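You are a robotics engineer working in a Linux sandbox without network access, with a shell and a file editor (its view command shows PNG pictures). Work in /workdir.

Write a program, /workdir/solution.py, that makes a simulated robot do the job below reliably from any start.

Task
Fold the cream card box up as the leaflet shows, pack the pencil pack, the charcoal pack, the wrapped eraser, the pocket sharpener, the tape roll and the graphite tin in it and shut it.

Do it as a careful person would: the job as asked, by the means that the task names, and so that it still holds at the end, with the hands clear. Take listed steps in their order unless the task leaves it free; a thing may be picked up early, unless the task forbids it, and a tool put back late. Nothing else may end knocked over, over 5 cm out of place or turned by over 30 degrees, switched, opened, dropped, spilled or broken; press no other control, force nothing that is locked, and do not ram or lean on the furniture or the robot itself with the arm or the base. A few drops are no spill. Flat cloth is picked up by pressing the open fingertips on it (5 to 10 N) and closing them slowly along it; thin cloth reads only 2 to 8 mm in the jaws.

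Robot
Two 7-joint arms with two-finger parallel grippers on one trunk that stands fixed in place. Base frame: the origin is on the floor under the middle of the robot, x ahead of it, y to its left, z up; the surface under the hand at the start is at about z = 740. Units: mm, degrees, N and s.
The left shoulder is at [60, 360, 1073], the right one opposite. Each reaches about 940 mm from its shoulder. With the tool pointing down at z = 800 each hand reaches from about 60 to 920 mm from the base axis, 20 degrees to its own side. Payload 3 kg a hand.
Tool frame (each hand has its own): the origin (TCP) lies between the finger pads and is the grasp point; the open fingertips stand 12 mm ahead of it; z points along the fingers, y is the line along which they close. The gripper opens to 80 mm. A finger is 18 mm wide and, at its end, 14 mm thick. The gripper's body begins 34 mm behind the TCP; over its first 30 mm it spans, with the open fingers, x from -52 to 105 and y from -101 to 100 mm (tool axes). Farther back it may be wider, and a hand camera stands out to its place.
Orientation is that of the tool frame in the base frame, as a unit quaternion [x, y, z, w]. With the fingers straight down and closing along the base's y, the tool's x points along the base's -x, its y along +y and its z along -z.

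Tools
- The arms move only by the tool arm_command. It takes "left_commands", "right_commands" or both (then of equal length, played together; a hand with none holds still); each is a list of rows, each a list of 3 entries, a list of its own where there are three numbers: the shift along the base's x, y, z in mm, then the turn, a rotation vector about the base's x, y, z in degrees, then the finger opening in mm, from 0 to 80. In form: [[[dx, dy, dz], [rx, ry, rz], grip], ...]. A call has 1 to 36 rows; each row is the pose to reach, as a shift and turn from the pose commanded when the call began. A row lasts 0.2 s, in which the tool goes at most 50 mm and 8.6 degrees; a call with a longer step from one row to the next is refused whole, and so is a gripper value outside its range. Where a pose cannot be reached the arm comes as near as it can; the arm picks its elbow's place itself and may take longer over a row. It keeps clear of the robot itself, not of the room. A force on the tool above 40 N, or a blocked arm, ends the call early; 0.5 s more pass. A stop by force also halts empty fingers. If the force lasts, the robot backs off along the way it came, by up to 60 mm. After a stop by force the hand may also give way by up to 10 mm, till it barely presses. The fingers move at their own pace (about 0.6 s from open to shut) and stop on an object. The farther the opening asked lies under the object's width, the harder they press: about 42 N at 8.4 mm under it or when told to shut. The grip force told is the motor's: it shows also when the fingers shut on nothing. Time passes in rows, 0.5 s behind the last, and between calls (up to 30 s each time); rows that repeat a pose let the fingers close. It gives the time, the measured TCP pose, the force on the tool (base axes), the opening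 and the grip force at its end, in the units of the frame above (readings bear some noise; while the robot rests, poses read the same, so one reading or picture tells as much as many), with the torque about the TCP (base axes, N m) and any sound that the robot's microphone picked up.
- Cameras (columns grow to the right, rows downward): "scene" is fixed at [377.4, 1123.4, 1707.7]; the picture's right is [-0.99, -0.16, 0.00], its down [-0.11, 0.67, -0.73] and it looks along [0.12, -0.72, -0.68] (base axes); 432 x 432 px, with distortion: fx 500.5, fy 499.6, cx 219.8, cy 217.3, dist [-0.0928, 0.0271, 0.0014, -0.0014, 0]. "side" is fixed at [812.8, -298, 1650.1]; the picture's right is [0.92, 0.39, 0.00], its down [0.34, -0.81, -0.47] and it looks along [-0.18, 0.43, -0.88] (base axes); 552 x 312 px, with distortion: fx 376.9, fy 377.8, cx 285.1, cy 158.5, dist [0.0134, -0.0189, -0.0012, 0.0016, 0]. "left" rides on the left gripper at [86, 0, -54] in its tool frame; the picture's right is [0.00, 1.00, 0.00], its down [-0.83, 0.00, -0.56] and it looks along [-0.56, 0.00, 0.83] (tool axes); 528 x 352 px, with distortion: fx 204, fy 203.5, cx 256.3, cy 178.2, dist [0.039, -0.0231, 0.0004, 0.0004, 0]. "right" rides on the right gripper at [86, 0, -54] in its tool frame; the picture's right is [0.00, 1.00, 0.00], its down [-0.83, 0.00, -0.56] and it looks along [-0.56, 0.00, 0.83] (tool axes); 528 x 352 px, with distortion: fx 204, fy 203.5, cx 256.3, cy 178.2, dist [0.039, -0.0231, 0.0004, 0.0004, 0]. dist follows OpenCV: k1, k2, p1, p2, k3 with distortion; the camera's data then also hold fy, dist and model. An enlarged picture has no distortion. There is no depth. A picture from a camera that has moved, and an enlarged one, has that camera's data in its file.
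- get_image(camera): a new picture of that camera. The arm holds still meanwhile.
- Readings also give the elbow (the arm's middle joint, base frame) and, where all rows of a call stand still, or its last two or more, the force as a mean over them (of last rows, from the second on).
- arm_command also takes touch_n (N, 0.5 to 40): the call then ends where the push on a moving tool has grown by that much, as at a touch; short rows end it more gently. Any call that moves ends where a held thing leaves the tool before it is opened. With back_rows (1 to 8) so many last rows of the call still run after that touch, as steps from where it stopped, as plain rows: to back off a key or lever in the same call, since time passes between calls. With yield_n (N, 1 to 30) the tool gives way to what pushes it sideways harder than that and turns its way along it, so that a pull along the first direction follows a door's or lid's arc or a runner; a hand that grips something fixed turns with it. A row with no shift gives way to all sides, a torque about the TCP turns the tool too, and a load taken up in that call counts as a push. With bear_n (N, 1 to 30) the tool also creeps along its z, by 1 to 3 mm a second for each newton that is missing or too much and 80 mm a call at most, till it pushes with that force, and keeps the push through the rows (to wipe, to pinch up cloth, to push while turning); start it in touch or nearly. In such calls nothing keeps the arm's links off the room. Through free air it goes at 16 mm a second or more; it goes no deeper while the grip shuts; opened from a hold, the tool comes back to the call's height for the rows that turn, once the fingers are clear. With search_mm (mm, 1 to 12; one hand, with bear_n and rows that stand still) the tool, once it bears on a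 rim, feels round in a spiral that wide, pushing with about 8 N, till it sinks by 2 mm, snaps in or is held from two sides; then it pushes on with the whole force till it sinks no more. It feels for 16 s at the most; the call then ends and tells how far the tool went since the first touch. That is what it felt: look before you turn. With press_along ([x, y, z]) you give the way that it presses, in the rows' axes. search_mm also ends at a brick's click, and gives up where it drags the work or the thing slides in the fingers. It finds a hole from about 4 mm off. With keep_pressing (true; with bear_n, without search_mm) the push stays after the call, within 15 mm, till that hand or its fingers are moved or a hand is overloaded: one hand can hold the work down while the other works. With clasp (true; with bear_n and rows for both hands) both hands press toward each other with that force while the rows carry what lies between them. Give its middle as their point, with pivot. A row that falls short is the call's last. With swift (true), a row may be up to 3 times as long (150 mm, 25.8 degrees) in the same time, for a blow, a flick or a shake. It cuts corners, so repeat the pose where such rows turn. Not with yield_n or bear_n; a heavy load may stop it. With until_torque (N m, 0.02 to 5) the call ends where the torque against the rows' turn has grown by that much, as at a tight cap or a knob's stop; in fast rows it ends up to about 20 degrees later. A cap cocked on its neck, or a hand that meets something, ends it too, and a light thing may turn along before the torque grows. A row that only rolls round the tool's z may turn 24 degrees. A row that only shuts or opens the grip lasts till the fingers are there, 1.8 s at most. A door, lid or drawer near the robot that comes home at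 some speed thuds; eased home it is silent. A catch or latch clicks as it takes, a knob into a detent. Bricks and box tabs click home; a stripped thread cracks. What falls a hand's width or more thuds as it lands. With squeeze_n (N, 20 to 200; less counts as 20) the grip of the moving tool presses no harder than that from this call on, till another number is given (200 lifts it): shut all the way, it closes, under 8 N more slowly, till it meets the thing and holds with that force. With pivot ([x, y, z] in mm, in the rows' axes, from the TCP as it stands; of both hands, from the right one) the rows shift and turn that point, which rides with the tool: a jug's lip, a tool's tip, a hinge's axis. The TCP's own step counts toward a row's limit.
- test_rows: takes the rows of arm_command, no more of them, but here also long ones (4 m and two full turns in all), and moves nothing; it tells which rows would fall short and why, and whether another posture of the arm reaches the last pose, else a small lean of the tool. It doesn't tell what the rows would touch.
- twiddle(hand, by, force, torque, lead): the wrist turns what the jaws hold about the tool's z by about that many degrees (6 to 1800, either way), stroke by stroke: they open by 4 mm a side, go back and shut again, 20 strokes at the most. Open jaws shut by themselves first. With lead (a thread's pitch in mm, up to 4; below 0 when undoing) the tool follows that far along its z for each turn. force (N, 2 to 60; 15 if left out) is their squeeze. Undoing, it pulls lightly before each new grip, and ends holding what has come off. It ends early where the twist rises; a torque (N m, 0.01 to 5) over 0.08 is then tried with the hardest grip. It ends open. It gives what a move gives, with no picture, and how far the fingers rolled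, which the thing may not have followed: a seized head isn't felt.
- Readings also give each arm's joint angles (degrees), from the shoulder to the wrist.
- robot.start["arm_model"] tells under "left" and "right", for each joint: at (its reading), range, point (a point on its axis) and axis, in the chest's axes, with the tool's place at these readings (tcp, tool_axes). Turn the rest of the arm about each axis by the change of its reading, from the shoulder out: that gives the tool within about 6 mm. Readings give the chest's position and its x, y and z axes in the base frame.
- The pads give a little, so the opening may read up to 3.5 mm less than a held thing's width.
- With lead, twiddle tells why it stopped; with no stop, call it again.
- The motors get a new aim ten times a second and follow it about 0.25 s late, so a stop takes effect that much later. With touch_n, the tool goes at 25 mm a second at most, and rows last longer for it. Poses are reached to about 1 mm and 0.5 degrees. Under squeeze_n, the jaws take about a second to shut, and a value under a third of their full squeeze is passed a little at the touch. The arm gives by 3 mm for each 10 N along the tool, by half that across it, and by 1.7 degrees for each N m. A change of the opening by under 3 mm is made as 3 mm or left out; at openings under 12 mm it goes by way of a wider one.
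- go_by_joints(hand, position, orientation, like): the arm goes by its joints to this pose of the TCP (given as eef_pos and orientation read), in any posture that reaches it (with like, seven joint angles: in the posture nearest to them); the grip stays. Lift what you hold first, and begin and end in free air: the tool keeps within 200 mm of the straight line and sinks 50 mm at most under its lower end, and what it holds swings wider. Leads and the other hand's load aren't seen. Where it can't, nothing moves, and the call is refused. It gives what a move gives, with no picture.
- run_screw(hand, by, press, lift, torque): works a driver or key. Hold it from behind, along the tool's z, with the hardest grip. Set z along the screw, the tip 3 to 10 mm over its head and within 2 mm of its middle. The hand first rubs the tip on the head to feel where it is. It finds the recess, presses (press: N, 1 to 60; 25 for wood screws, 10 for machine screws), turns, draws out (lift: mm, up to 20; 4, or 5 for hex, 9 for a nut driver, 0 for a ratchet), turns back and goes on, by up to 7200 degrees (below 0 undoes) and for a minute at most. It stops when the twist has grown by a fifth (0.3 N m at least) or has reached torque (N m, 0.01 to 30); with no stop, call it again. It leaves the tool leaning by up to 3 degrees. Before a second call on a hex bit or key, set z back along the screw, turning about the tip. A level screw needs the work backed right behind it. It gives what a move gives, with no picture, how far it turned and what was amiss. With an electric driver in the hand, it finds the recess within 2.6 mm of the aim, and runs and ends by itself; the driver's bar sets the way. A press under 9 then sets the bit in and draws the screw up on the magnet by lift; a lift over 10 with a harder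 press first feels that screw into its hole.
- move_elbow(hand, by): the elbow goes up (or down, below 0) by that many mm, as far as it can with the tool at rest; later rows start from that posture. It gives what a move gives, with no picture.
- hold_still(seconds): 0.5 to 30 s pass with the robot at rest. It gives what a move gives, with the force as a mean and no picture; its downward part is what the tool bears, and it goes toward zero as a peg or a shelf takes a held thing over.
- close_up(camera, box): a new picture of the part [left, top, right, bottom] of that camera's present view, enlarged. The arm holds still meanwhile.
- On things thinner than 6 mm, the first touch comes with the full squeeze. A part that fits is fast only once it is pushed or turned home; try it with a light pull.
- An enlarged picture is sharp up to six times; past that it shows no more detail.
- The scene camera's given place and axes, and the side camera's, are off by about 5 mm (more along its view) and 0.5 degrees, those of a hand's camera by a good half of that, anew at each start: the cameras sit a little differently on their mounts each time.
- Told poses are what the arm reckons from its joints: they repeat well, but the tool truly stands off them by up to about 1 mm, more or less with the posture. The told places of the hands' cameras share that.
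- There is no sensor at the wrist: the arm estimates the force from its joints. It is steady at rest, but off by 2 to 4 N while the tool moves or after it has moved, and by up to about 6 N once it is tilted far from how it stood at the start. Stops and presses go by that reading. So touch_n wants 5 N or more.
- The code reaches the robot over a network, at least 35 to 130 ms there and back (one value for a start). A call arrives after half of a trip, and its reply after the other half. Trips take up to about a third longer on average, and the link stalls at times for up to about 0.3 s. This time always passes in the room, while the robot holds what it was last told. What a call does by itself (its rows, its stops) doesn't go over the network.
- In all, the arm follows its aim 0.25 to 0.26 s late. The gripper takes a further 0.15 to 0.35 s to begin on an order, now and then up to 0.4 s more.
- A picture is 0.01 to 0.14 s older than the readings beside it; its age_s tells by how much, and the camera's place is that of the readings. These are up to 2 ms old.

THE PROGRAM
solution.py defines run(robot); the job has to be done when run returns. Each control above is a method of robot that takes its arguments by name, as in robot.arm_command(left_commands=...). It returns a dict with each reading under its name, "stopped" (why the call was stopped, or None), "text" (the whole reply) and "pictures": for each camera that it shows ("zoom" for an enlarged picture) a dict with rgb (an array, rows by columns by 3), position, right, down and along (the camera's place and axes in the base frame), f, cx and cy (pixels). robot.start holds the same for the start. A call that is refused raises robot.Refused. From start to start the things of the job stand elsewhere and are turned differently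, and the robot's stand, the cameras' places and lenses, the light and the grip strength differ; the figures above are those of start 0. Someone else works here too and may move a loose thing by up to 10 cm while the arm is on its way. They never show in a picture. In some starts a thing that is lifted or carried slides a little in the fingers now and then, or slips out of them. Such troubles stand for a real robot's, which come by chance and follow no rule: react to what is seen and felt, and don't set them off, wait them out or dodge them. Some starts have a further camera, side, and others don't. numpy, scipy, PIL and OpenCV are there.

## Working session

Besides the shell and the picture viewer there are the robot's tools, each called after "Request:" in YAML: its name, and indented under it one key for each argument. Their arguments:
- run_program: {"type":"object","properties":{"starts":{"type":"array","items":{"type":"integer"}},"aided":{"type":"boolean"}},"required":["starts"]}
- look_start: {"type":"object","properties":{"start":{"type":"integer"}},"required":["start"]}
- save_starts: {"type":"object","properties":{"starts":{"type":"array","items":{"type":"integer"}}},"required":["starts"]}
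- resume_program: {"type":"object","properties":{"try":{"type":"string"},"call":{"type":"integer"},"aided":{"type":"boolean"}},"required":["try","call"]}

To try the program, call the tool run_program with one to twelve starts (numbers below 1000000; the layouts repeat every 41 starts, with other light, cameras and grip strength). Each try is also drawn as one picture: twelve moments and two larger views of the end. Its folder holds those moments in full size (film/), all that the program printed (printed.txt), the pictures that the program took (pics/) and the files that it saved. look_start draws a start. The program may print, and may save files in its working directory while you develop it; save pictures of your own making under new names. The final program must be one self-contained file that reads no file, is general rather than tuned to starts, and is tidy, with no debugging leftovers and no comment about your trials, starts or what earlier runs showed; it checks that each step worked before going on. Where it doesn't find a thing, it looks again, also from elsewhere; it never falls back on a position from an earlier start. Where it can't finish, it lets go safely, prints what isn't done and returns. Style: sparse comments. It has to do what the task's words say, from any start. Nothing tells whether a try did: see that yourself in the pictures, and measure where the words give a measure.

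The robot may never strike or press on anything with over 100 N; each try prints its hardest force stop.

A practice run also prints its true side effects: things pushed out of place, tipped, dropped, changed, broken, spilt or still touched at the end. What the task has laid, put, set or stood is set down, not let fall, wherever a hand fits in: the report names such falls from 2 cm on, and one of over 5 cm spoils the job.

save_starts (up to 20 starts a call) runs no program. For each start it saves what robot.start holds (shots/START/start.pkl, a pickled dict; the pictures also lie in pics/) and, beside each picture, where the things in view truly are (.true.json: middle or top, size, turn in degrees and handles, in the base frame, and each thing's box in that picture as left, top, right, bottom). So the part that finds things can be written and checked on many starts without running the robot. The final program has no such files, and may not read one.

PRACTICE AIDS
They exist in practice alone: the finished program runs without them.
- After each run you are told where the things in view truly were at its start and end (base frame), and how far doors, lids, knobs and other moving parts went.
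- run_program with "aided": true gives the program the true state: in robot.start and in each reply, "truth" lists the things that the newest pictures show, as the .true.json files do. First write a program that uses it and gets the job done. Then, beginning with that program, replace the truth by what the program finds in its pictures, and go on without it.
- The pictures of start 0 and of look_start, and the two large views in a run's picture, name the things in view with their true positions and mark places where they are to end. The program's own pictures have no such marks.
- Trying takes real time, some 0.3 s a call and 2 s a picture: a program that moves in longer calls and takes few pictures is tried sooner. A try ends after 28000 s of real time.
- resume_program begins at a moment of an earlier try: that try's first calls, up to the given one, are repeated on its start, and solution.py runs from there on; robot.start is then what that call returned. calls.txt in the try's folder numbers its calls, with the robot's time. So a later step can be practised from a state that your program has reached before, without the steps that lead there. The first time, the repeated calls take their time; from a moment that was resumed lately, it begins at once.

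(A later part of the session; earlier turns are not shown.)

```bash
cd /workdir; cat exp/lib.py exp/model.py exp/kin.py
```

```text
import numpy as np, cv2, pickle, base64, json
from scipy.spatial.transform import Rotation as Rot, Slerp
np.set_printoptions(precision=1,suppress=True,linewidth=200)
DOWN=Rot.from_quat([0,1,0,0])
def Rz(a): return Rot.from_euler('z',a,degrees=True)
def Ry(a): return Rot.from_euler('y',a,degrees=True)
def Rx(a): return Rot.from_euler('x',a,degrees=True)
def V(*a): return np.array(a,float)
sin=lambda a: np.sin(np.radians(a)); cos=lambda a: np.cos(np.radians(a))
TIP=V(0,0,12)
LOG=open('log.txt','w')
REP=open('replies.txt','w')
def log(*a): print(*a,file=LOG,flush=True)
SHORT={'right side':'Rs','left side':'Ls','right front ear':'RF','left front ear':'LF','right back ear':'RB','left back ear':'LB','front wall':'fw','wall top':'wt','inner wall':'iw','back wall':'bw','lid':'lid','left lid wing':'Lw','right lid wing':'Rw','lid flap':'flap'}
class Bot:
    def __init__(s,robot):
        s.r=robot; s.last=robot.start; s.cmd={}; s.grip={}; s.T={}; s.strict=True; s.n=0; s.now={}
        s.o=V(0,0,740); s.R=Rz(0)
        s.note(s.last)
        for h in ('left','right'):
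            s.sync(h); s.grip[h]=float(np.clip(round(s.last[h+'_grip_width']),0,80))
            if s.grip[h]<4: s.grip[h]=0.0
        s.mem={}; s.states={}
        if STATE: s.__dict__.update(pickle.loads(base64.b64decode(STATE)))
    def save(s):
        s.states[s.n]=pickle.dumps({k:getattr(s,k) for k in ('cmd','grip','n','o','R','mem','T')})
        pickle.dump(s.states,open('states.pkl','wb'))
    def pose(s,h): return np.array(s.last[h+'_eef_pos']),Rot.from_quat(s.last[h+'_orientation'])
    def sync(s,h): s.cmd[h]=s.pose(h)
    def note(s,r):
        if 'left_eef_pos' in r: s.last=r
        print(json.dumps({'n':getattr(s,'n',0),**{k:v for k,v in r.items() if k not in('pictures','arm_model')}},default=str),file=REP,flush=True)
        s.now={}
        for t in (r.get('truth') or []):
            s.T[t['name']]=t
            if 'now' in t: s.now[SHORT[t['name'][15:]]]=t['now']
        return r
    def frame(s):
        t=s.T['cream card box']; s.o=V(t['centre'][0],t['centre'][1],740); s.R=Rz(t['yaw'])
    def W(s,p,R): return s.o+s.R.apply(p)-(s.R*R).apply(TIP), s.R*R
    def local(s,h,cmd=False):
        p,R=s.cmd[h] if cmd else s.pose(h)
        return s.R.inv().apply(p+R.apply(TIP)-s.o), s.R.inv()*R
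    def F(s,h): return s.R.inv().apply(s.last.get(h+'_mean force') or s.last[h+'_wrist_force'])
    def st(s,tag=''):
        t=s.T['cream card box']; c=s.R.inv().apply(V(*t['centre'])-s.o)
        log(f"{s.n:3d} {tag:10s} L{s.local('left')[0]}{s.F('left')} R{s.local('right')[0]}{s.F('right')} box{c}{t['yaw']-s.R.as_euler('zyx',degrees=True)[0]:.0f}/{t['tilt']}",' '.join(f'{k}={v:.1f}' for k,v in s.now.items() if abs(v)>0.15))
    def err(s,h): return np.round((s.local(h)[1]*s.local(h,True)[1].inv()).as_rotvec(degrees=True),1)
    def q(s): log('     q',*[str(np.round(s.last[h+k]).astype(int).tolist()) for h in ('left','right') for k in ('_joint angles','_elbow')])
    def pic(s,c,box=None):
        s.n+=1
        r=s.note(s.r.get_image(camera=c) if box is None else s.r.close_up(camera=c,box=box)); s.save(); return r
    def joints(s,h,p,R,like=None):
        kw={} if like is None else {'like':list(like)}; s.n+=1
        r=s.note(s.r.go_by_joints(hand=h,position=[float(x) for x in p],orientation=R.as_quat().tolist(),**kw)); s.sync(h)
        if r['stopped']: log('STOP',r['stopped'])
        s.save()
        return r
    def move(s,left=None,right=None,v=40,w=8,hold=0,**kw):
        """waypoints (tip position, rotation, grip) in the box frame"""
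        paths={h:(p if isinstance(p,list) else [p]) for h,p in (('left',left),('right',right)) if p is not None}
        N=max(len(p) for p in paths.values()); rows={h:[] for h in paths}
        cur={h:(*s.local(h,True),s.grip[h]) for h in paths}
        for i in range(N):
            nxt={}
            for h,p in paths.items():
                q=p[min(i,len(p)-1)]; nxt[h]=(V(*q[0]) if q[0] is not None else cur[h][0],q[1] if len(q)>1 and q[1] is not None else cur[h][1],q[2] if len(q)>2 else cur[h][2])
            n=int(max(1,*[np.ceil(max(np.linalg.norm(nxt[h][0]-cur[h][0])/v,np.degrees((nxt[h][1]*cur[h][1].inv()).magnitude())/w)-1e-6) for h in paths]))
            for h in paths:
                rv=(nxt[h][1]*cur[h][1].inv()).as_rotvec()
                for k in range(1,n+1):
                    rows[h].append((*s.W(cur[h][0]+(nxt[h][0]-cur[h][0])*k/n,Rot.from_rotvec(rv*k/n)*cur[h][1]),nxt[h][2]))
            cur=nxt
        for h in rows: rows[h]+= [rows[h][-1]]*hold
        M=len(next(iter(rows.values())))
        for i in range(0,M,36):
            a={}
            for h in rows:
                p0,R0=s.cmd[h]
                a[h+'_commands']=[[(p-p0).tolist(),(R*R0.inv()).as_rotvec(degrees=True).tolist(),float(g)] for p,R,g in rows[h][i:i+36]]
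            s.n+=1; r=s.note(s.r.arm_command(**a,**kw))
            for h in rows:
                e=rows[h][i:i+36][-1]; s.cmd[h]=e[:2]; s.grip[h]=e[2]
            extra=[l for l in r['text'].split('\n') if not l.startswith(('time_s','left_','right_','chest','left joints','right joints','stops so far'))]
            if extra: log('   >>',' | '.join(extra)[:400])
            if r['stopped'] or 'out of reach' in r['text']:
                for h in (('left','right') if r['stopped'] else rows): s.sync(h)
                s.save()
                if s.strict and not kw.get('touch_n'): s.st('halt'); s.q(); s.pic('scene'); raise SystemError('halt')
                break
            s.save()
        return r
def tool(yaw,lean=0,roll=0):
    """tool pointing down, camera toward yaw; lean>0 moves the wrist to the camera side; roll about the camera direction"""
    return Rz(yaw)*Ry(lean)*Rx(roll)*Rz(180)*DOWN
def test(b,**poses):
    a={}
    for h,ps in poses.items():
        p0,R0=b.cmd[h]; a[h+'_commands']=[]
        for q in ps:
            p,R=b.W(V(*q[0]),q[1]); a[h+'_commands'].append([(p-p0).tolist(),(R*R0.inv()).as_rotvec(degrees=True).tolist(),q[2]])
    return b.r.test_rows(**a)
def zoom(b,c,P,half,show=False):
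    """close-up round a point of the box frame"""
    if c in ('left','right'):
        p,R=b.pose(c); q=R.inv().apply(b.o+b.R.apply(P)-p)-V(86,0,-54)
        d=q@V(-.56,0,.83); u=256.3+204*q[1]/d; v=178.2+204*(q@V(-.83,0,-.56))/d; k=204*half/d
    return b.pic(c,[int(max(0,u-k)),int(max(0,v-k*2/3)),int(min(528,u+k)),int(min(352,v+k*2/3))])
from scipy.spatial import ConvexHull
TH=2.6; HZ=1.3
def _mir(p): return [(-x,y) for x,y in p]
def _sym(p): return p+_mir(p)[::-1]
# name: parent, pivot(x,y), axis(x,y), outline
PAN={'base':(None,(0,0),(1,0),_sym([(101.5,-76.5),(101.5,76.5)])),
 'fw':('base',(0,-76.5),(-1,0),_sym([(102.5,-76.5),(102.5,-123.6)])),
 'wt':('fw',(0,-123.6),(-1,0),_sym([(98.5,-123.6),(98.5,-130.3)])),
 'iw':('wt',(0,-130.3),(-1,0),_sym([(98.5,-130.3),(96,-174.5),(73,-177.3)])),
 'bw':('base',(0,76.5),(1,0),_sym([(102,76.5),(102,123.6)])),
 'lid':('bw',(0,123.6),(1,0),_sym([(97.5,123.6),(97.5,266.8)])),
 'flap':('lid',(0,266.8),(1,0),_sym([(92,266.8),(81,305.5)]))}
for S,m in (('R',1),('L',-1)):
    f=(lambda p:p) if m>0 else _mir
    PAN[S+'s']=('base',(101.5*m,0),(0,-m),f([(101.5,-73.2),(148.5,-73.2),(148.5,73.2),(101.5,73.2)]))
    PAN[S+'F']=(S+'s',(125*m,-73.2),(-1,0),f([(104.5,-73.2),(147,-73.2),(147,-112),(138,-132),(104.5,-132)]))
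    PAN[S+'B']=(S+'s',(125*m,73.2),(1,0),f([(104.5,73.2),(147,73.2),(147,108),(137,127),(104.5,127)]))
    PAN[S+'w']=('lid',(96.8*m,195),(0,-m),f([(96.8,130),(104,131.5),(113,136),(122,146),(136,172),(136,245),(98,260),(96.8,260)]))
def panel_T(ang):
    T={}
    for k,(par,pv,ax,_) in PAN.items():
        if par is None: T[k]=(np.eye(3),np.zeros(3)); continue
        R=Rot.from_rotvec(V(*ax,0)*ang.get(k,0),degrees=True).as_matrix(); c=V(*pv,HZ)
        Rp,tp=T[par]; T[k]=(Rp@R,Rp@(c-R@c)+tp)
    return T
class Hull:
    def __init__(s,pts,step=2.5):
        pts=np.array(pts,float); h=ConvexHull(pts); s.eq=np.unique(np.round(h.equations,5),axis=0); s.v=pts[h.vertices]
        on=np.abs(s.v@s.eq[:,:3].T+s.eq[:,3])<1e-2; s.e=[(i,j) for i in range(len(s.v)) for j in range(i) if (on[i]&on[j]).sum()>=2]
        s.s=np.vstack([np.linspace(s.v[i],s.v[j],int(np.linalg.norm(s.v[i]-s.v[j])/step)+2) for i,j in s.e])
        s.c=s.v.mean(0); s.r=np.linalg.norm(s.v-s.c,axis=1).max()
    def sd(s,P): return (P@s.eq[:,:3].T+s.eq[:,3]).max(1)
def _box(x,y,z): return [(a,b,c) for a in x for b in y for c in z]
PH={k:Hull([(x,y,z) for x,y in v[3] for z in (0,TH)]) for k,v in PAN.items()}
# hand parts, origin at the finger tips (tool z=12)
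FING=[Hull(_box((-9,9),(0,m*14.3),(0,-19))+_box((-10.5,10.5),(m*1,m*25.5),(-35,-46))) for m in (1,-1)]
HP={'body':Hull(_box((-14,14),(-92,92),(-46,))+_box((-21,21),(-102,102),(-56,-122))+_box((-31,31),(-31,31),(-115,))),
    'cam':Hull([(x,y,z-12) for y in (-17,17) for x,z in ((87,-46),(107,-69),(88,-83),(69,-59))]),
    'strut':Hull([(x,y,z-12) for y in (-8,8) for x,z in ((78,-66),(82,-75),(25,-88),(28,-98))]),
    'dummy':Hull(_box((-52,-27),(-17,17),(-57,-97))),
    'wrist':Hull([(45*cos(a),45*sin(a),z) for a in range(0,360,30) for z in (-127,-290)],6),
    'pilot':Hull(_box((-25,25),(0,-97),(-130,-170)),5),'cable':Hull(_box((-7,7),(40,108),(-100,-142)),5)}
def hand_parts(p,R,g):
    M=R.as_matrix(); p=V(*p)
    out={k:(h,M,p) for k,h in HP.items()}
    out['f+']=(FING[0],M,p+M[:,1]*g/2); out['f-']=(FING[1],M,p-M[:,1]*g/2)
    return out
def box_parts(ang): return {k:(PH[k],*t) for k,t in panel_T(ang).items()}
def dist(A,B,far=30):
    (a,Ra,ta),(b,Rb,tb)=A,B
    d=np.linalg.norm(Ra@a.c+ta-Rb@b.c-tb)-a.r-b.r
    if d>far: return d
    return min(b.sd((a.s@Ra.T+ta-tb)@Rb).min(),a.sd((b.s@Rb.T+tb-ta)@Ra).min())
def near(A,B,lim=6):
    return {(i,j):round(float(d),1) for i,x in A.items() for j,y in B.items() if (d:=dist(x,y,lim))<lim}
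def low(A,lim=6): return {(i,'table'):round(float(z),1) for i,(h,R,t) in A.items() if (z:=(h.v@R.T+t)[:,2].min())<lim}
def report(ang,L=None,R=None,lim=5):
    B=box_parts(ang); o={}; H={n:hand_parts(*q) for n,q in (('L',L),('R',R)) if q}
    for n,h in H.items(): o.update({n+':'+i+'/'+j:d for (i,j),d in {**near(h,B,lim),**low(h,lim)}.items()})
    if len(H)==2: o.update({'LR:'+i+'/'+j:d for (i,j),d in near(H['L'],H['R'],lim+5).items()})
    return ' '.join(f'{k}={v}' for k,v in o.items())
def draw(ang,L=None,R=None,view=(-60,25),sc=1.2,size=480,centre=(0,0,60)):
    az,el=view; f=-V(cos(el)*cos(az),cos(el)*sin(az),sin(el)); rt=V(-sin(az),cos(az),0); up=np.cross(rt,f)
    im=np.full((size,size,3),255,np.uint8); items=[(v,(0,90,170)) for v in box_parts(ang).values()]
    for q,c in ((L,(200,60,0)),(R,(0,140,0))):
        if q: items+=[(v,c) for v in hand_parts(*q).values()]
    for (h,M,t),c in items:
        P=h.v@M.T+t-centre; uv=np.stack([P@rt,-P@up],1)*sc+size/2
        for i,j in h.e: cv2.line(im,tuple((uv[i]*8).astype(int)),tuple((uv[j]*8).astype(int)),c,1,cv2.LINE_AA,3)
    return im
AM={"left": {"at": [16.12, 11.33, 3.41, 112.77, -0.84, 55.89, 19.96], "range": [[-164.0, 164.0], [-99.0, 99.0], [-164.0, 164.0], [6.0, 174.0], [-164.0, 164.0], [-33.0, 179.0], [-209.0, 119.0]], "point": [[60.0, 360.0, 0.0], [60.0, 360.0, 0.0], [119.7, 342.8, 309.8], [195.9, 315.6, 293.7], [538.7, 192.6, 146.8], [538.7, 192.6, 146.8], [621.5, 162.6, 39.9]], "axis": [[0.0, 0.0, -1.0], [0.2777, 0.9607, 0.0], [-0.1888, 0.0546, -0.9805], [0.3332, 0.9428, -0.0117], [-0.7787, 0.2822, 0.5603], [0.341, 0.9401, 0.0004], [-0.0006, -0.0002, 1.0]], "slides": [False, False, False, False, False, False, False], "tcp": [621.6, 162.6, -60.1], "tool_axes": [[-1.0, -0.0004, -0.0006], [-0.0004, 1.0, 0.0002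], [0.0006, 0.0002, -1.0]]}, "right": {"at": [7.65, -17.67, 6.57, 151.02, 2.72, 46.66, 12.0], "range": [[-164.0, 164.0], [-99.0, 99.0], [-164.0, 164.0], [6.0, 174.0], [-164.0, 164.0], [-33.0, 179.0], [-209.0, 119.0]], "point": [[60.0, -360.0, 0.0], [60.0, -360.0, 0.0], [-35.0, -372.8, 301.1], [41.1, -353.0, 326.0], [368.4, -279.3, 121.8], [368.4, -279.3, 121.8], [454.3, -261.0, 14.7]], "axis": [[0.0, 0.0, 1.0], [-0.1331, 0.9911, 0.0], [-0.3008, -0.0404, 0.9528], [-0.2402, 0.9701, -0.0347], [0.7102, 0.1513, -0.6875], [-0.2086, 0.978, -0.0003], [-0.0015, -0.0006, -1.0]], "slides": [False, False, False, False, False, False, False], "tcp": [454.2, -261.0, -85.3], "tool_axes": [[-1.0, -0.0007, 0.0015], [-0.0007, 1.0, -0.0006], [-0.0015, -0.0006, -1.0]]}}
class Arm:
    def __init__(s,h):
        m=AM[h]; s.sign=1 if h=='left' else -1
        s.pt=np.array(m['point']+[m['tcp']])+[0,0,1073]; s.ax=np.array(m['axis']); s.at=np.array(m['at'])
        s.ax/=np.linalg.norm(s.ax,axis=1)[:,None]
        s.K=np.array([np.cross(np.eye(3),a) for a in s.ax]); s.K2=s.K@s.K; s.tool=np.array(m['tool_axes']).T
        s.lo,s.hi=np.array(m['range']).T; s.lo[3]=30; s.lo[5]=0
    def fk(s,q):
        t=np.radians(q-s.at)[:,None,None]; r=np.eye(3)+np.sin(t)*s.K+(1-np.cos(t))*s.K2
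        R=np.eye(3); P=[s.pt[0]]; A=[]
        for i in range(7):
            A.append(R@s.ax[i]); R=R@r[i]; P.append(P[-1]+R@(s.pt[i+1]-s.pt[i]))
        return np.array(P),np.array(A),R@s.tool
    def follow(s,q,p,R,free=np.ones(7),n=60):
        q=np.array(q,float); R=R.as_matrix()
        for i in range(n):
            P,A,M=s.fk(q); e=np.r_[p-P[7],300*Rot.from_matrix(R@M.T).as_rotvec()]; d=np.linalg.norm(e)
            if d<2: return q
            J=np.c_[np.cross(A,P[7]-P[:7]),300*A].T*free
            q+=np.degrees(J.T@np.linalg.solve(J@J.T+100*np.eye(6),e*min(1,70/d)))
    def seed(s,p,R,q3):
        q=V(np.degrees(np.arctan2(s.sign*p[1]-360,p[0]-60))-q3*.6,35,q3,110,0,40,0)
        q[6]=-s.sign*0; M=s.fk(q)[2]; z=Rot.from_matrix(M.T@R.as_matrix()).as_rotvec(degrees=True)[2]
        q[6]=z*np.sign(s.fk(q)[1][6]@M[:,2])
        q=s.follow(q,p,R,V(1,1,0,1,1,1,1))
        if q is not None: q[6]=(q[6]+225)%360-225
        return q
    def room(s,q): return np.minimum(q-s.lo,s.hi-q).min()
    def links(s,q):
        P,A,M=s.fk(q); n=-s.sign*A[5]; f=A[4]*np.sign(A[4]@(P[4]-P[3])); z=M[:,2]; w=P[5]; u=np.linspace(0,1,6)[:,None]
        C=[(w-n*10,w+n*80,50),(w+n*85,w+n*60-f*190,38),(w-f*200,w-f*390,62),(P[6]-z*150,P[6]-z*20,72),(w,P[6]-z*107,48)]
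        return np.vstack([np.c_[a+(b-a)*u,np.full(6,r)] for a,b,r in C])
ARM={h:Arm(h) for h in AM}
def gap(a,b): return (np.linalg.norm(a[:,None,:3]-b[None,:,:3],axis=2)-a[:,None,3]-b[None,:,3]).min()
def postures(b,h,paths,q3s=(0,15,30,45)):
    """for each path and elbow: (room, path index, first joints, link spheres on the way)"""
    out=[]; A=ARM[h]
    for k,path in enumerate(paths):
        W=[b.W(V(*p[0]),p[1]) for p in path]
        for q3 in q3s:
            Q=[A.seed(*W[0],q3)]
            for w in W[1:]:
                if Q[-1] is not None: Q.append(A.follow(Q[-1],*w))
            if Q[-1] is None: continue
            out.append((min(A.room(q) for q in Q),k,Q[0],np.vstack([A.links(q) for q in Q])))
    return out
def stage(b,**paths):
    """choose the best of the paths for each hand and go to its first pose"""
    C={h:postures(b,h,p) for h,p in paths.items()}
    for h in ARM:
        if h not in C: q=np.array(b.last[h+'_joint angles']); C[h]=[(99,None,q,ARM[h].links(q))]
    sc=lambda l,r: min(l[0],15)+min(r[0],15)+.5*min(gap(l[3],r[3]),60)-.03*(abs(l[2][2]-15)+abs(r[2][2]-15))+3*min(0,l[0]-4,r[0]-4)
    l,r=max(((l,r) for l in C['left'] for r in C['right']),key=lambda x:sc(*x))
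    log('     stage room',round(l[0]),round(r[0]),'gap',round(gap(l[3],r[3])),l[1],r[1],l[2].round(),r[2].round())
    pick={'left':l,'right':r}
    now={h:ARM[h].links(np.array(b.last[h+'_joint angles'])) for h in ARM}
    order=sorted(paths,key=lambda h:-gap(ARM[h].links(pick[h][2]),now['left' if h=='right' else 'right']))
    for h in order:
        q=paths[h][pick[h][1]][0]; b.joints(h,*b.W(V(*q[0]),q[1]),pick[h][2])
    b.move(**{h:paths[h][pick[h][1]][0] for h in paths})
    return {h:pick[h][1] for h in paths}
def flip(path): return [(p[0],p[1]*Rz(180),*p[2:]) for p in path]
def both(path): return [path,flip(path)]
def up(q,z=110): return (V(*q[0])+V(0,0,z),*q[1:])
```

```bash
cd /workdir; cat exp/steps.py
```

```text
HAND={-1:'left',1:'right'}; SN={-1:'L',1:'R'}
FPTS={1:Hull(FING[0].v,0.7).s,-1:Hull(FING[1].v,0.7).s}
def meet(ang,panel,p,d,R,g,f,push=0):
    """slide the hand from p along d till finger f touches the panel"""
    M,t=panel_T(ang)[panel]; d=V(*d)/np.linalg.norm(d)
    q=(R.apply(FPTS[f]+V(0,f*g/2,0))+p-t)@M; e=d@M
    s=((0 if e[2]>0 else TH)-q[:,2])/e[2]; hit=q[:,:2]+s[:,None]*e[:2]
    eq=ConvexHull(np.array(PAN[panel][3])).equations
    ok=(hit@eq[:,:2].T+eq[:,2]).max(1)<0
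    return V(*p)+d*(s[ok].min()+push)
def spot(ang,panel,x,y,z=0):
    M,t=panel_T(ang)[panel]; return M@V(x,y,z)+t
def mv(b,m,work=None,hold_=None,**kw):
    return b.move(**{HAND[m]:work,HAND[-m]:hold_},**kw)

def press(b,h,p,R,g,force,push=(0,0)):
    """set the fingertips on the card at p and press"""
    b.move(**{h:(V(*p)+V(0,0,14),R,g)},hold=2); f0=b.F(h)
    q=V(*p)+V(0,0,2.6-force/3.5)
    for i in range(3):
        b.move(**{h:(q,)},v=4,hold=2); f=b.F(h)-f0+V(*push,0)
        if abs(f[2]-force)<3 and np.hypot(*f[:2])<3: break
        q=q+V(f[0]/4,f[1]/4,(f[2]-force)/2.5)
    b.st('press')
def lift(b,h,hinge,u,L,Rg,pre,top,t=2.5,need=5):
    """hinge: point on the hinge, u: outward unit vector"""
    tilt=Rot.from_rotvec(np.cross(V(0,0,1),u)*t,degrees=True); R=tilt*Rg
    P=lambda r,z:(V(*hinge)+u*r+V(0,0,z)-tilt.apply(u*40),R,80)
    b.move(**{h:P(L+8,12)},hold=2); f0=b.F(h)
    b.move(**{h:[P(L+6,2),P(L+3,-1)]},v=4,hold=2); b.st('table')
    r=L-pre/3.2
    for i in range(3):
        b.move(**{h:P(r,-1)},v=2,hold=2); f=(b.F(h)-f0)@u; b.st('pre')
        if f>pre-1.5: break
        r-=(pre-f)/2.5
    b.move(**{h:[P((r-k/7)*cos(top*k/10),-1+(r+1)*sin(top*k/10)) for k in range(1,11)]},v=4,hold=8); b.st('lifted')
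    ok=(b.F(h)-f0)@u>need
    b.move(**{h:[P(L*cos(top/2)+2,L*sin(top)*.75),P(L+8,L*sin(top)*.7),P(L+10,L*sin(top)+30)]},v=10); b.st('rel')
    return ok
def side(b,m):
    out=90-90*m; S=SN[m]+'s'; w,h=HAND[m],HAND[-m]
    mv(b,m,((m*120,0,150),tool(270),80),((-55*m,0,150),tool(180-out,10),60)); b.pic(w)
    press(b,h,(-55*m,0,1.5),tool(180-out,10),60,30,(7*m,0))
    for i in range(3):
        if lift(b,w,(m*101.5,0,0),V(m,0,0),47,tool(270),15+2*i,46): break
    mv(b,m,[((m*175,0,70),tool(out),0),((m*170,0,30),tool(out,20))])
    R=tool(out,20); Z=lambda a: max(4,min(47*sin(a)-np.interp(a,(45,70),(10,14)),29))
    Q=lambda a,push:(meet({S:a},S,V(m*200,0,Z(a)),(-m,0,0),R,0,1,push),R,0)
    mv(b,m,((m*166,0,4),R,0),v=8,hold=1)
    def O(a,push):
        ang={S:a}; n=panel_T(ang)[S][0][:,2]
        return (meet(ang,S,spot(ang,S,m*138,0)+R.apply(V(-9,0,0))*-1-25*n,n,R,0,1,push),R,0)
    mv(b,m,[Q(a,np.interp(a,(17,40),(0,1.5))) for a in range(17,105,6)]+[O(a,1.5) for a in (110,118,126,132)],v=5,hold=1); b.st('over')
    f0=b.F(w)
    for a in (138,144,149,153,TOP,TOP):
        lag=b.local(w,True)[0]-b.local(w)[0]
        mv(b,m,(O(a,0)[0]+lag,),v=3,hold=1); b.st(f'o{a}')
        if np.linalg.norm(b.F(w))>30: break
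    mv(b,m,(None,),hold=20); b.st('held')
    mv(b,m,[O(a,-1) for a in (145,130,115,105)]+[Q(a,-1) for a in (95,85,72)]+[((m*140,0,70),)],v=8); b.st('rel')
    mv(b,m,((m*140,0,150),tool(270),80),((-55*m,0,150),))
TOP=155
def ear(b,m,e,top=152,hold=15,r=46,sa=90,a0=-30):
    """e=-1 front, +1 back"""
    S=SN[m]+'s'; E=SN[m]+('F' if e<0 else 'B'); h,o=HAND[-e],HAND[e]; fl=0
    def Q(a,g,up=0,sa=sa):
        M,t=panel_T({S:sa,E:a})[E]
        return (M@V(m*(128+up),e*(73.2+r),HZ)+t,Rot.from_matrix(M)*Ry(90*m)*tool(-90*e+180*fl),g)
    H=((35*m,200 if e<0 else -150,0.3),tool(180),80)
    k=stage(b,**{h:both([Q(a0,40,100)]+[Q(a,40) for a in (a0,30,90,top)]),o:both([up(H),H])}); fl=k[h]
    press(b,o,H[0],H[1]*Rz(180*k[o]),80,22)
    b.move(**{h:Q(a0,40,0)},v=20)
    b.move(**{h:Q(a0,0,0)},hold=3); b.st('grip')
    b.move(**{h:[Q(a,0) for a in np.linspace(a0,top,24)[1:]]},w=8.5,hold=hold); b.st(f'{E}{top}')
    b.move(**{h:[Q(a,0) for a in (135,120,105,88)]},w=8.5,hold=1); b.st('back')
    b.move(**{h:Q(88,30)},hold=3); b.move(**{h:Q(88,30,100),o:(V(*H[0])+V(0,0,120),)},v=20); b.st('rel')

def wall_pose(m,g,up=0,sa=90,y=0,yaw=270):
    M,t=panel_T({SN[m]+'s':sa})[SN[m]+'s']
    return (M@V(m*(128+up),y,HZ)+t,Rot.from_matrix(M)*Ry(90*m)*tool(yaw),g)
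def ears(b,m,**kw):
    out=90-90*m; h=HAND[-m]
    mv(b,m,((m*135,0,150),tool(270),80),wall_pose(-m,50,100)); b.pic(HAND[m]); b.q()
    b.move(**{h:wall_pose(-m,50)},v=20); b.move(**{h:wall_pose(-m,0)},hold=3); b.st('held')
    for e in (1,-1):
        if e<0: mv(b,m,((m*135,0,130),tool(out),40)); b.q()
        ear(b,m,e,**kw)
    mv(b,m,((m*135,0,150),tool(out)),wall_pose(-m,50),hold=2); b.move(**{h:wall_pose(-m,50,100)},v=25); b.st('ears'); b.q()

def front_path(x=28,g=42):
    R=tool(0); out=[]
    for a in range(12,91,6):
        ang={'fw':a,'wt':7,'iw':7}; z=max(4,spot(ang,'iw',0,-174.5)[2]-13)
        out.append((ang,(meet(ang,'iw',V(x,-260,z),(0,1,0),R,g,-1,1),R,g)))
    for th in range(20,161,10):
        wt=min(th-min(11,th/3),97); ang={'fw':90,'wt':wt,'iw':th-wt}; n=panel_T(ang)['iw'][0][:,2]
        corner=spot(ang,'iw',x,-130.3-np.interp(th,(60,120),(31,37)))
        if th>100: g=min(g,round(corner[1]+79+np.interp(th,(110,150),(4,0))))
        k=np.interp(th,(60,90),(14,0))
        p=meet(ang,'iw',corner-V(0,g/2+k,0)-25*n,n,R,g,-1,1)
        out.append((ang,(p,R,g)))
    return out
HOLDF=((-34,85,5),Rx(3)*tool(180),80)
def front(b,X=28):
    stage(b,left=[[up(HOLDF,140),HOLDF]],right=[[((0,-150,150),tool(0),80),((0,-135,0),tool(0),80)]+[q for a,q in front_path(X)[::6]]]); b.pic('right')
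    press(b,'left',(-34,85,2.8),HOLDF[1],80,28,(0,-6))
    for i in range(4):
        if lift(b,'right',(0,-76.5,0),V(0,-1,0),98,tool(0),12,60,need=2.5): break
    P=front_path(X)[1:]
    b.move(right=[((X,-220,110),tool(0),42),((X,-220,15),)],v=25,hold=1); b.st('low'); b.q()
    b.move(right=[q for a,q in P[:10]],v=8,hold=1); b.st('72'); P=P[10:]
    for i in range(0,len(P),2):
        b.move(right=[q for a,q in P[i:i+2]],v=5,hold=1); a=P[i:i+2][-1][0]; b.st(f"{a['fw']}/{a['wt']*2:.0f}")
    b.move(right=((X,-73.2,21),None,14),v=3,hold=3); b.st('14')
    b.move(right=(None,None,0),hold=5); b.st('shut'); log(b.last['right_grip_width'])
    b.move(right=(None,None,40),hold=3); b.st('open')
    b.move(right=((X,-73,150),),left=((-34,85,150),),v=25); b.st('up')

def slide(b,h,x,y,yaw,v=20,w=5):
    """carry the gripped box to a new pose in the base frame"""
    p,R=b.local(h,True); y0=b.R.as_euler('zyx',degrees=True)[0]; d=b.R.inv().apply(V(x,y,740)-b.o); n=int(abs(yaw-y0)/5)+1
    b.move(**{h:[(d*k/n+Rz((yaw-y0)*k/n).apply(p),Rz((yaw-y0)*k/n)*R) for k in range(1,n+1)]},v=v,w=w,hold=1)
    b.o=V(x,y,740); b.R=Rz(yaw); b.st('slid'); b.q()

GOODS=[('pencil pack',28,17,(0,45,0),0),('charcoal pack',26,17,(0,45,17),0),('wrapped eraser',46,16,(-38,-40,0),90),
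       ('pocket sharpener',40,20,(38,-38,0),90),('tape roll',46,18,(-38,2,0),90),('graphite tin',40,19,(38,4,0),90)]
def pack(b):
    for name,w,hh,(x,y,z),ax in GOODS:
        t=b.T[name]; p=b.R.inv().apply(V(*t['centre'][:2],745+6)-b.o); yaw=t['yaw']-b.R.as_euler('zyx',degrees=True)[0]+ax
        opts=[]
        for f in (0,180):
            for e in (0,180):
                A=(p,tool(yaw+f),w+14); B=(V(x,y,z+2.6+6),tool(ax+e),0); d=(ax+e-yaw-f+180)%360-180
                opts.append([up(A,80),A,up(A,80),((p+B[0])/2+V(0,0,80),tool(yaw+f+d/2),0),up(B,75-z),B])
        P=opts[stage(b,right=opts)['right']]
        b.move(right=P[1],v=20,hold=1); b.move(right=(None,None,0),hold=5,squeeze_n=20); b.st('grip'); log(name,b.last['right_grip_width'])
        b.move(right=[(q[0],q[1]) for q in P[2:5]],v=30,hold=1); b.st('over')
        b.move(right=[up(P[5],10)],v=20); b.move(right=[up(P[5],-.5)],v=4,hold=1); b.st('down')
        b.move(right=(None,None,w+6),hold=3); b.move(right=(P[4][0],),v=20); b.pic('right')
        log('   at',b.R.inv().apply(V(*b.T[name]['centre'])-b.o),b.T[name]['yaw'])

def front_hold(t=0,g=0,z=25,x=0,yaw=0):
    e=V(0,-77.8,0); return (e+Rx(t).apply(V(x,-73.3,z)-e),Rx(t)*tool(yaw),g)
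def scoop(a,lean=45,r=229,k=15):
    R=tool(270,-lean); E=V(0,76.5+r*cos(a),r*sin(a))
    return (E+R.apply(V(-9,0,k)),R,0)
def flap_pose(bw,lid,f,g,d=8,yaw=0):
    M,t=panel_T({'bw':bw,'lid':lid,'flap':f})['flap']
    return (M@V(0,266.8+d,HZ)+t,Rot.from_matrix(M)*Rx(-90)*tool(yaw),g)
def raise_lid(b):
    S=[scoop(a) for a in range(9,98,8)]; s0=(scoop(7)[0]+V(0,25,0),S[0][1],0)
    k=stage(b,right=both([front_hold(0,30,130),front_hold(0,30)]),left=[[up(s0,100),s0]+S]); y=180*k['right']
    b.move(right=front_hold(0,30,yaw=y),left=s0,v=20); b.move(right=front_hold(0,0,yaw=y),hold=4,squeeze_n=200); b.st('pinch')
    b.move(right=front_hold(9,yaw=y),w=2,hold=2); b.st('tilt'); b.pic('left')
    b.move(left=[scoop(7),scoop(12),scoop(20)],v=8,hold=1); b.st('under')
    b.move(right=front_hold(0,yaw=y),w=2,hold=1); b.st('level')
    for a in (41,65,89,97):
        b.move(left=[scoop(x) for x in (a-16,a-8,a)][-(1 if a>90 else 3):],v=15,hold=1); b.st(f'a{a}')
    b.move(left=(None,),hold=15); b.pic('scene')
    b.move(left=[scoop(a) for a in range(89,36,-8)],v=20,hold=2); b.st('rest'); b.q()
def crease_flap(b,top=100):
    path=lambda y:[flap_pose(bw,lid,0,60,70,y),flap_pose(bw,lid,0,60,8,y),flap_pose(24,lid,50,0,8,y),flap_pose(24,lid,top,0,8,y)]
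    p=b.local('left',True)[0]; b.move(left=[(p+V(0,25,-10),),(p+V(0,60,30),)],hold=3); b.pic('left'); b.st('free'); bw,lid=lid_state(b)
    y=180*stage(b,left=[path(0),path(180)])['left']
    b.move(left=flap_pose(bw,lid,0,60,8,y),v=15); b.move(left=(None,None,0),hold=4); b.st('pinch')
    for u in (.25,.5,.75,1):
        b.move(left=[flap_pose(bw+(24-bw)*min(1,2*w),lid,top*w,0,8,y) for w in np.linspace(u-.25,u,5)[1:]],v=15,w=7,hold=1); b.st(f'f{top*u}'); lid_state(b); log(b.last['left_grip_width'],b.last['left_torque'])
    b.move(left=(None,),hold=15); b.q()
    b.move(left=[flap_pose(24+(bw-24)*w,lid,top*(1-.41*w),0,8,y) for w in np.linspace(0,1,8)[1:]],v=15,w=7,hold=1); b.st('back')
    b.move(left=(None,None,50),hold=3); b.move(left=flap_pose(bw,lid,top*.59,50,80,y),v=20); b.pic('left'); b.st('rel'); lid_state(b)

def lid_state(b):
    """true back wall and lid angles"""
    if 'lid' not in b.now:
        bw,lid=b.mem.get('lid',(38,0)); b.mem['lid']=(b.now.get('bw',bw),lid); log('     lid state (old)',b.mem['lid']); return b.mem['lid']
    c=b.R.inv().apply(V(*b.T['cream card box lid']['centre'])-b.o); lid=b.T['cream card box lid']['now']
    A=np.arange(-10,100,.2); bw=A[np.argmin([np.linalg.norm((spot({'bw':a,'lid':lid},'lid',0,195.2,HZ)-c)[1:]) for a in A])]
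    log('     lid state',round(bw,1),lid); b.mem['lid']=(bw,lid); return bw,lid
def wing_pose(m,bw,lid,a,g,r=19,n=0,y=234,tilt=15):
    S=SN[m]+'w'; M,t=panel_T({'bw':bw,'lid':lid,S:a})[S]
    z=V(-m*cos(tilt),-sin(tilt),0); x=-V(-m*sin(tilt),cos(tilt),0)
    return (M@V(m*(96.8+r),y,HZ+n)+t,Rot.from_matrix(M@np.c_[x,np.cross(z,x),z]),g)
def wings(b,top=108):
    bw,lid=lid_state(b)
    P=lambda m,*a,**k: wing_pose(m,bw,lid,*a,**k)
    both_=lambda *a,**k: {HAND[m]:P(m,*a,**k) for m in (1,-1)}
    stage(b,**{HAND[m]:[[P(m,20,70,90)]+[P(m,a,0) for a in (12,45,80,top)]+[P(m,0,0,-22)]] for m in (1,-1)}); b.q()
    b.pic('left'); b.pic('right')
    b.move(**both_(12,70),v=15); b.move(left=(None,None,0),right=(None,None,0),hold=4); b.st('pinch')
    for m in (1,-1):
        b.move(**{HAND[m]:[P(m,a,0) for a in np.linspace(12,top,13)[1:]]},w=8.5,hold=15); b.st('top'); b.q()
        b.move(**{HAND[m]:[P(m,a,0) for a in np.linspace(top,45 if m>0 else 60,9)[1:]]},w=8.5,hold=1); b.st('back')
    b.move(right=[P(1,a,0) for a in (52,60)],w=8.5)
    b.move(left=(None,None,40),right=(None,None,40),hold=3)
    b.move(**both_(60,40,65),v=15); b.st('free'); b.pic('left'); b.pic('right')
def fork(b,g=0):
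    bw,lid=lid_state(b)
    both_=lambda *a,**k: {HAND[m]:wing_pose(m,bw,lid,*a,**k) for m in (1,-1)}
    b.move(**both_(30,44,65),v=20); b.move(**both_(0,44,35,n=4),v=20,hold=1); b.st('side'); b.pic('left')
    b.move(**both_(0,44,-5,n=4),v=5,hold=1); b.st('d5'); lid_state(b)
    b.move(**both_(0,26,-5,n=13),v=3,hold=3); b.st('26')
    b.move(**both_(0,26,-22,n=13),v=4,hold=1); b.st('d22')
    b.move(**both_(0,14,-22,n=13),hold=4,squeeze_n=20); b.st('14')
    b.move(**both_(0,g,-22,n=13),hold=18); b.st('shut'); log(b.last['left_grip_width'],b.last['right_grip_width']); b.pic('left')
    b.move(**both_(0,26,-22,n=13),hold=3); b.move(**both_(0,26,40,n=13),v=10); b.pic('left'); b.pic('right'); b.st('out'); lid_state(b); b.pic('scene')
def shut(b,h,g,hold=4,**kw):
    b.strict=False
    for i in range(3):
        c=b.cmd[h]
        if not b.move(**{h:(None,None,g)},hold=hold,**kw)['stopped']: break
    b.strict=True
def wings2(b,top=108):
    bw,lid=lid_state(b)
    P=lambda m,*a,**k: wing_pose(m,bw,lid,*a,**k)
    for m in (1,-1):
        h=HAND[m]
        b.move(**{h:[P(m,a,0) for a in np.linspace(12,top,13)[1:]]},w=8.5,hold=8); b.st('top'); b.q()
        b.move(**{h:[P(m,a,0) for a in np.linspace(top,60,7)[1:]]},w=8.5,hold=1)
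        b.move(**{h:(None,None,46)},hold=3)
        b.move(**{h:[P(m,60,46,60),P(m,30,46,60),P(m,0,46,40,n=4)]},v=15,hold=1); b.st('side'); b.pic(h)
        b.move(**{h:P(m,0,46,-12,n=4)},v=5,hold=1); b.st('d12')
        b.strict=False; b.move(**{h:P(m,0,26,-12,n=11)},v=3,hold=3); b.strict=True; b.st('26')
        b.move(**{h:P(m,0,26,-28,n=11)},v=4,hold=1); b.st('d28')
        shut(b,h,16); b.st('16'); b.move(**{h:P(m,0,16,-28,n=5)},v=3); b.st('n5')
        shut(b,h,0,hold=10); b.st('shut'); log(b.last[h+'_grip_width']); b.pic(h); lid_state(b)
    b.move(left=(None,None,30),right=(None,None,30),hold=3); b.st('open')
    b.move(**{HAND[m]:[P(m,0,30,-15,n=10),P(m,0,30,45,n=10)] for m in (1,-1)},v=8); b.pic('left'); b.pic('right'); b.st('out'); lid_state(b); b.pic('scene')
def pusher(bw,lid,r,lean=65,g=0,push=0):
    """left fingertips on the lid's outer face, r from its hinge"""
    ang={'bw':bw,'lid':lid}; R=tool(270,-lean); n=panel_T(ang)['lid'][0][:,2]
    c=R.apply(V(9,0,0))*np.clip((180-lean-bw-lid)/10,-1,1)
    return (meet(ang,'lid',spot(ang,'lid',0,123.6+r)-c-40*n,n,R,g,1,push),R,g)
def tucker(th,f,r,lean=32,g=50,push=0):
    ang={'bw':90,'lid':th,'flap':f}; R=tool(90,-lean); n=panel_T(ang)['flap'][0][:,2]
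    return (spot(ang,'flap',0,266.8+r)+push*n-R.apply(V(9,0,0)),R,g)
def stopper(d=0,lean=62,g=50,z=46):
    R=tool(90,-lean); return (V(0,-77.8-d,z)-R.apply(V(9,0,0)),R,g)
def settle(b,n=2,tol=.7,lim=12,**P):
    """correct for the arm's give"""
    for i in range(n):
        e={h:q[0]-b.local(h)[0] for h,q in P.items()}
        if max(np.linalg.norm(x) for x in e.values())<tol: break
        b.move(**{h:(b.local(h,True)[0]+e[h],) for h in P},v=3,hold=2)
def to_B(b,x=520,y=200,yaw=-15):
    b.move(left=up(b.local('left',True),150),right=up(b.local('right',True),150))
    b.joints('left',V(450,520,1000),tool(180))
    k=stage(b,right=[[front_hold(0,30,150),front_hold(0,30)]]); b.pic('right'); b.frame()
    b.move(right=front_hold(0,30),v=20); b.move(right=(None,None,0),hold=4,squeeze_n=200); b.st('pinch')
    slide(b,'right',x,y,yaw)
    b.move(right=(None,None,30),hold=3); b.move(right=up(b.local('right',True),100),v=30); b.pic('right'); b.frame()
def close(b,r=52):
    bw=37
    P=[pusher(*a) for a in ((bw,0,132),(46,2,131),(55,3,130),(65,5,128),(75,6,125),(80,6,90),(86,6,65),(90,10,r),(90,20,r),(90,30,r),(90,40,r),(90,50,r),(90,60,r),(90,68,r))]
    p0=(P[0][0]+V(0,30,-10),*P[0][1:])
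    stage(b,left=[[up(p0,100),p0]+P[::3]],right=[[up(stopper(15),80),stopper(),tucker(68,104,25)]]); b.q(); b.pic('scene')
    b.move(left=p0,right=stopper(15),v=20); b.move(left=P[0],right=stopper(0.5),v=8,hold=1); b.st('touch'); b.pic('right')
    for i,j in ((1,5),(5,8),(8,10),(10,12),(12,14)):
        b.move(left=P[i:j],v=10 if j<11 else 4,hold=1); b.st(f'p{j}')
    settle(b,left=P[-1]); b.pic('right'); b.st('68')
    t0=tucker(68,56,30)
    b.move(right=[stopper(30),(t0[0]+V(0,-22,-5),*t0[1:]),(t0[0]+V(0,-8,8),)],v=12); b.st('away'); b.pic('right')
    b.move(right=t0,v=5,hold=1); b.st('t56')
    for f,rr,k in ((70,29,2),(85,28,4),(104,25,7)):
        b.move(right=tucker(68,f,rr,push=k),v=3,hold=2); b.st(f't{f}')
    b.pic('right')
    for th,f,rr in ((73,104,23),(78,100,19)):
        b.move(left=pusher(90,th,r,push=5),right=tucker(th,f,rr,push=7),v=3,hold=2); b.st(f'd{th}')
    b.move(right=(b.local('right',True)[0]+V(0,-25,10),),v=5,hold=1); b.st('off'); b.pic('right')
    top=lambda z:(V(0,-50,z),tool(90,-25),50)
    b.move(right=[up(b.local('right',True),35),top(100),top(84)],v=12); b.move(right=top(50),v=3,hold=8); b.st('press')
    b.move(right=top(150),left=up(b.local('left',True),100),v=15); b.pic('right'); b.st('free')
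    b.r.hold_still(seconds=20); b.n+=1; b.pic('right'); b.pic('scene'); b.st('later')
def claw(th,yaw=0,d=(0,0),g=70,x=0):
    n=V(cos(th),sin(th)); lam=np.degrees(np.arccos((V(1.3,-6.9)@n-1.3)/g))-th
    return (V(x,77.8+d[0]-g/2*cos(lam),41.5+d[1]+g/2*sin(lam)),Rx(-lam)*tool(yaw),g)
def corner(y,z,lean=50,g=50):
    R=tool(90,-lean); return (V(0,y,z)-R.apply(V(9,0,0)),R,g)
def close2(b):
    p=b.local('left',True)[0]
    b.move(left=[(p+V(0,30,12),),(p+V(0,80,40),)],v=12,hold=1); b.st('rel'); lid_state(b)
    y=180*stage(b,left=[[claw(50,y,(70,60)),claw(50,y),claw(90,y)] for y in (0,180)])['left']; b.q(); b.pic('left'); b.st('staged')
    b.move(left=[claw(50,y,(40,15)),claw(50,y,(15,0)),claw(50,y,(0,0))],v=8,hold=1); b.st('c50')
    b.move(left=[claw(a,y,(-1,0)) for a in (56,62,67)],v=4,w=3,hold=2); b.st('c67'); b.pic('right')
    b.move(right=[stopper(30),corner(-105,90),corner(-90,93)],v=12); b.st('away')
    for yy,z in ((-83,92),(-74,88),(-65,85),(-56,84)):
        b.move(right=corner(yy,z),v=3,hold=2); b.st(f't{yy}')
    b.pic('right')
    for th,z in ((73,75),(79,66)):
        b.move(left=claw(th,y,(-1,0)),right=corner(-57,z),v=3,w=2,hold=2); b.st(f'd{th}')
    b.move(right=corner(-90,70),v=5,hold=1); b.st('off'); b.pic('right')
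    b.move(left=[claw(a,y,(-1,0)) for a in (85,91,95)],v=3,w=2,hold=2); b.st('c95')
    b.move(left=[claw(90,y,(10,10)),claw(90,y,(90,100))],v=15,hold=3); b.st('left up')
    top=lambda z:(V(0,-55,z),tool(90,-50),50)
    b.move(right=[corner(-90,90),top(80)],v=12); b.move(right=top(52),v=3,hold=8); b.st('press')
    b.move(right=top(150),v=15); b.pic('right'); b.st('free')
    b.r.hold_still(seconds=20); b.n+=1; b.pic('right'); b.pic('scene'); b.st('later')
```

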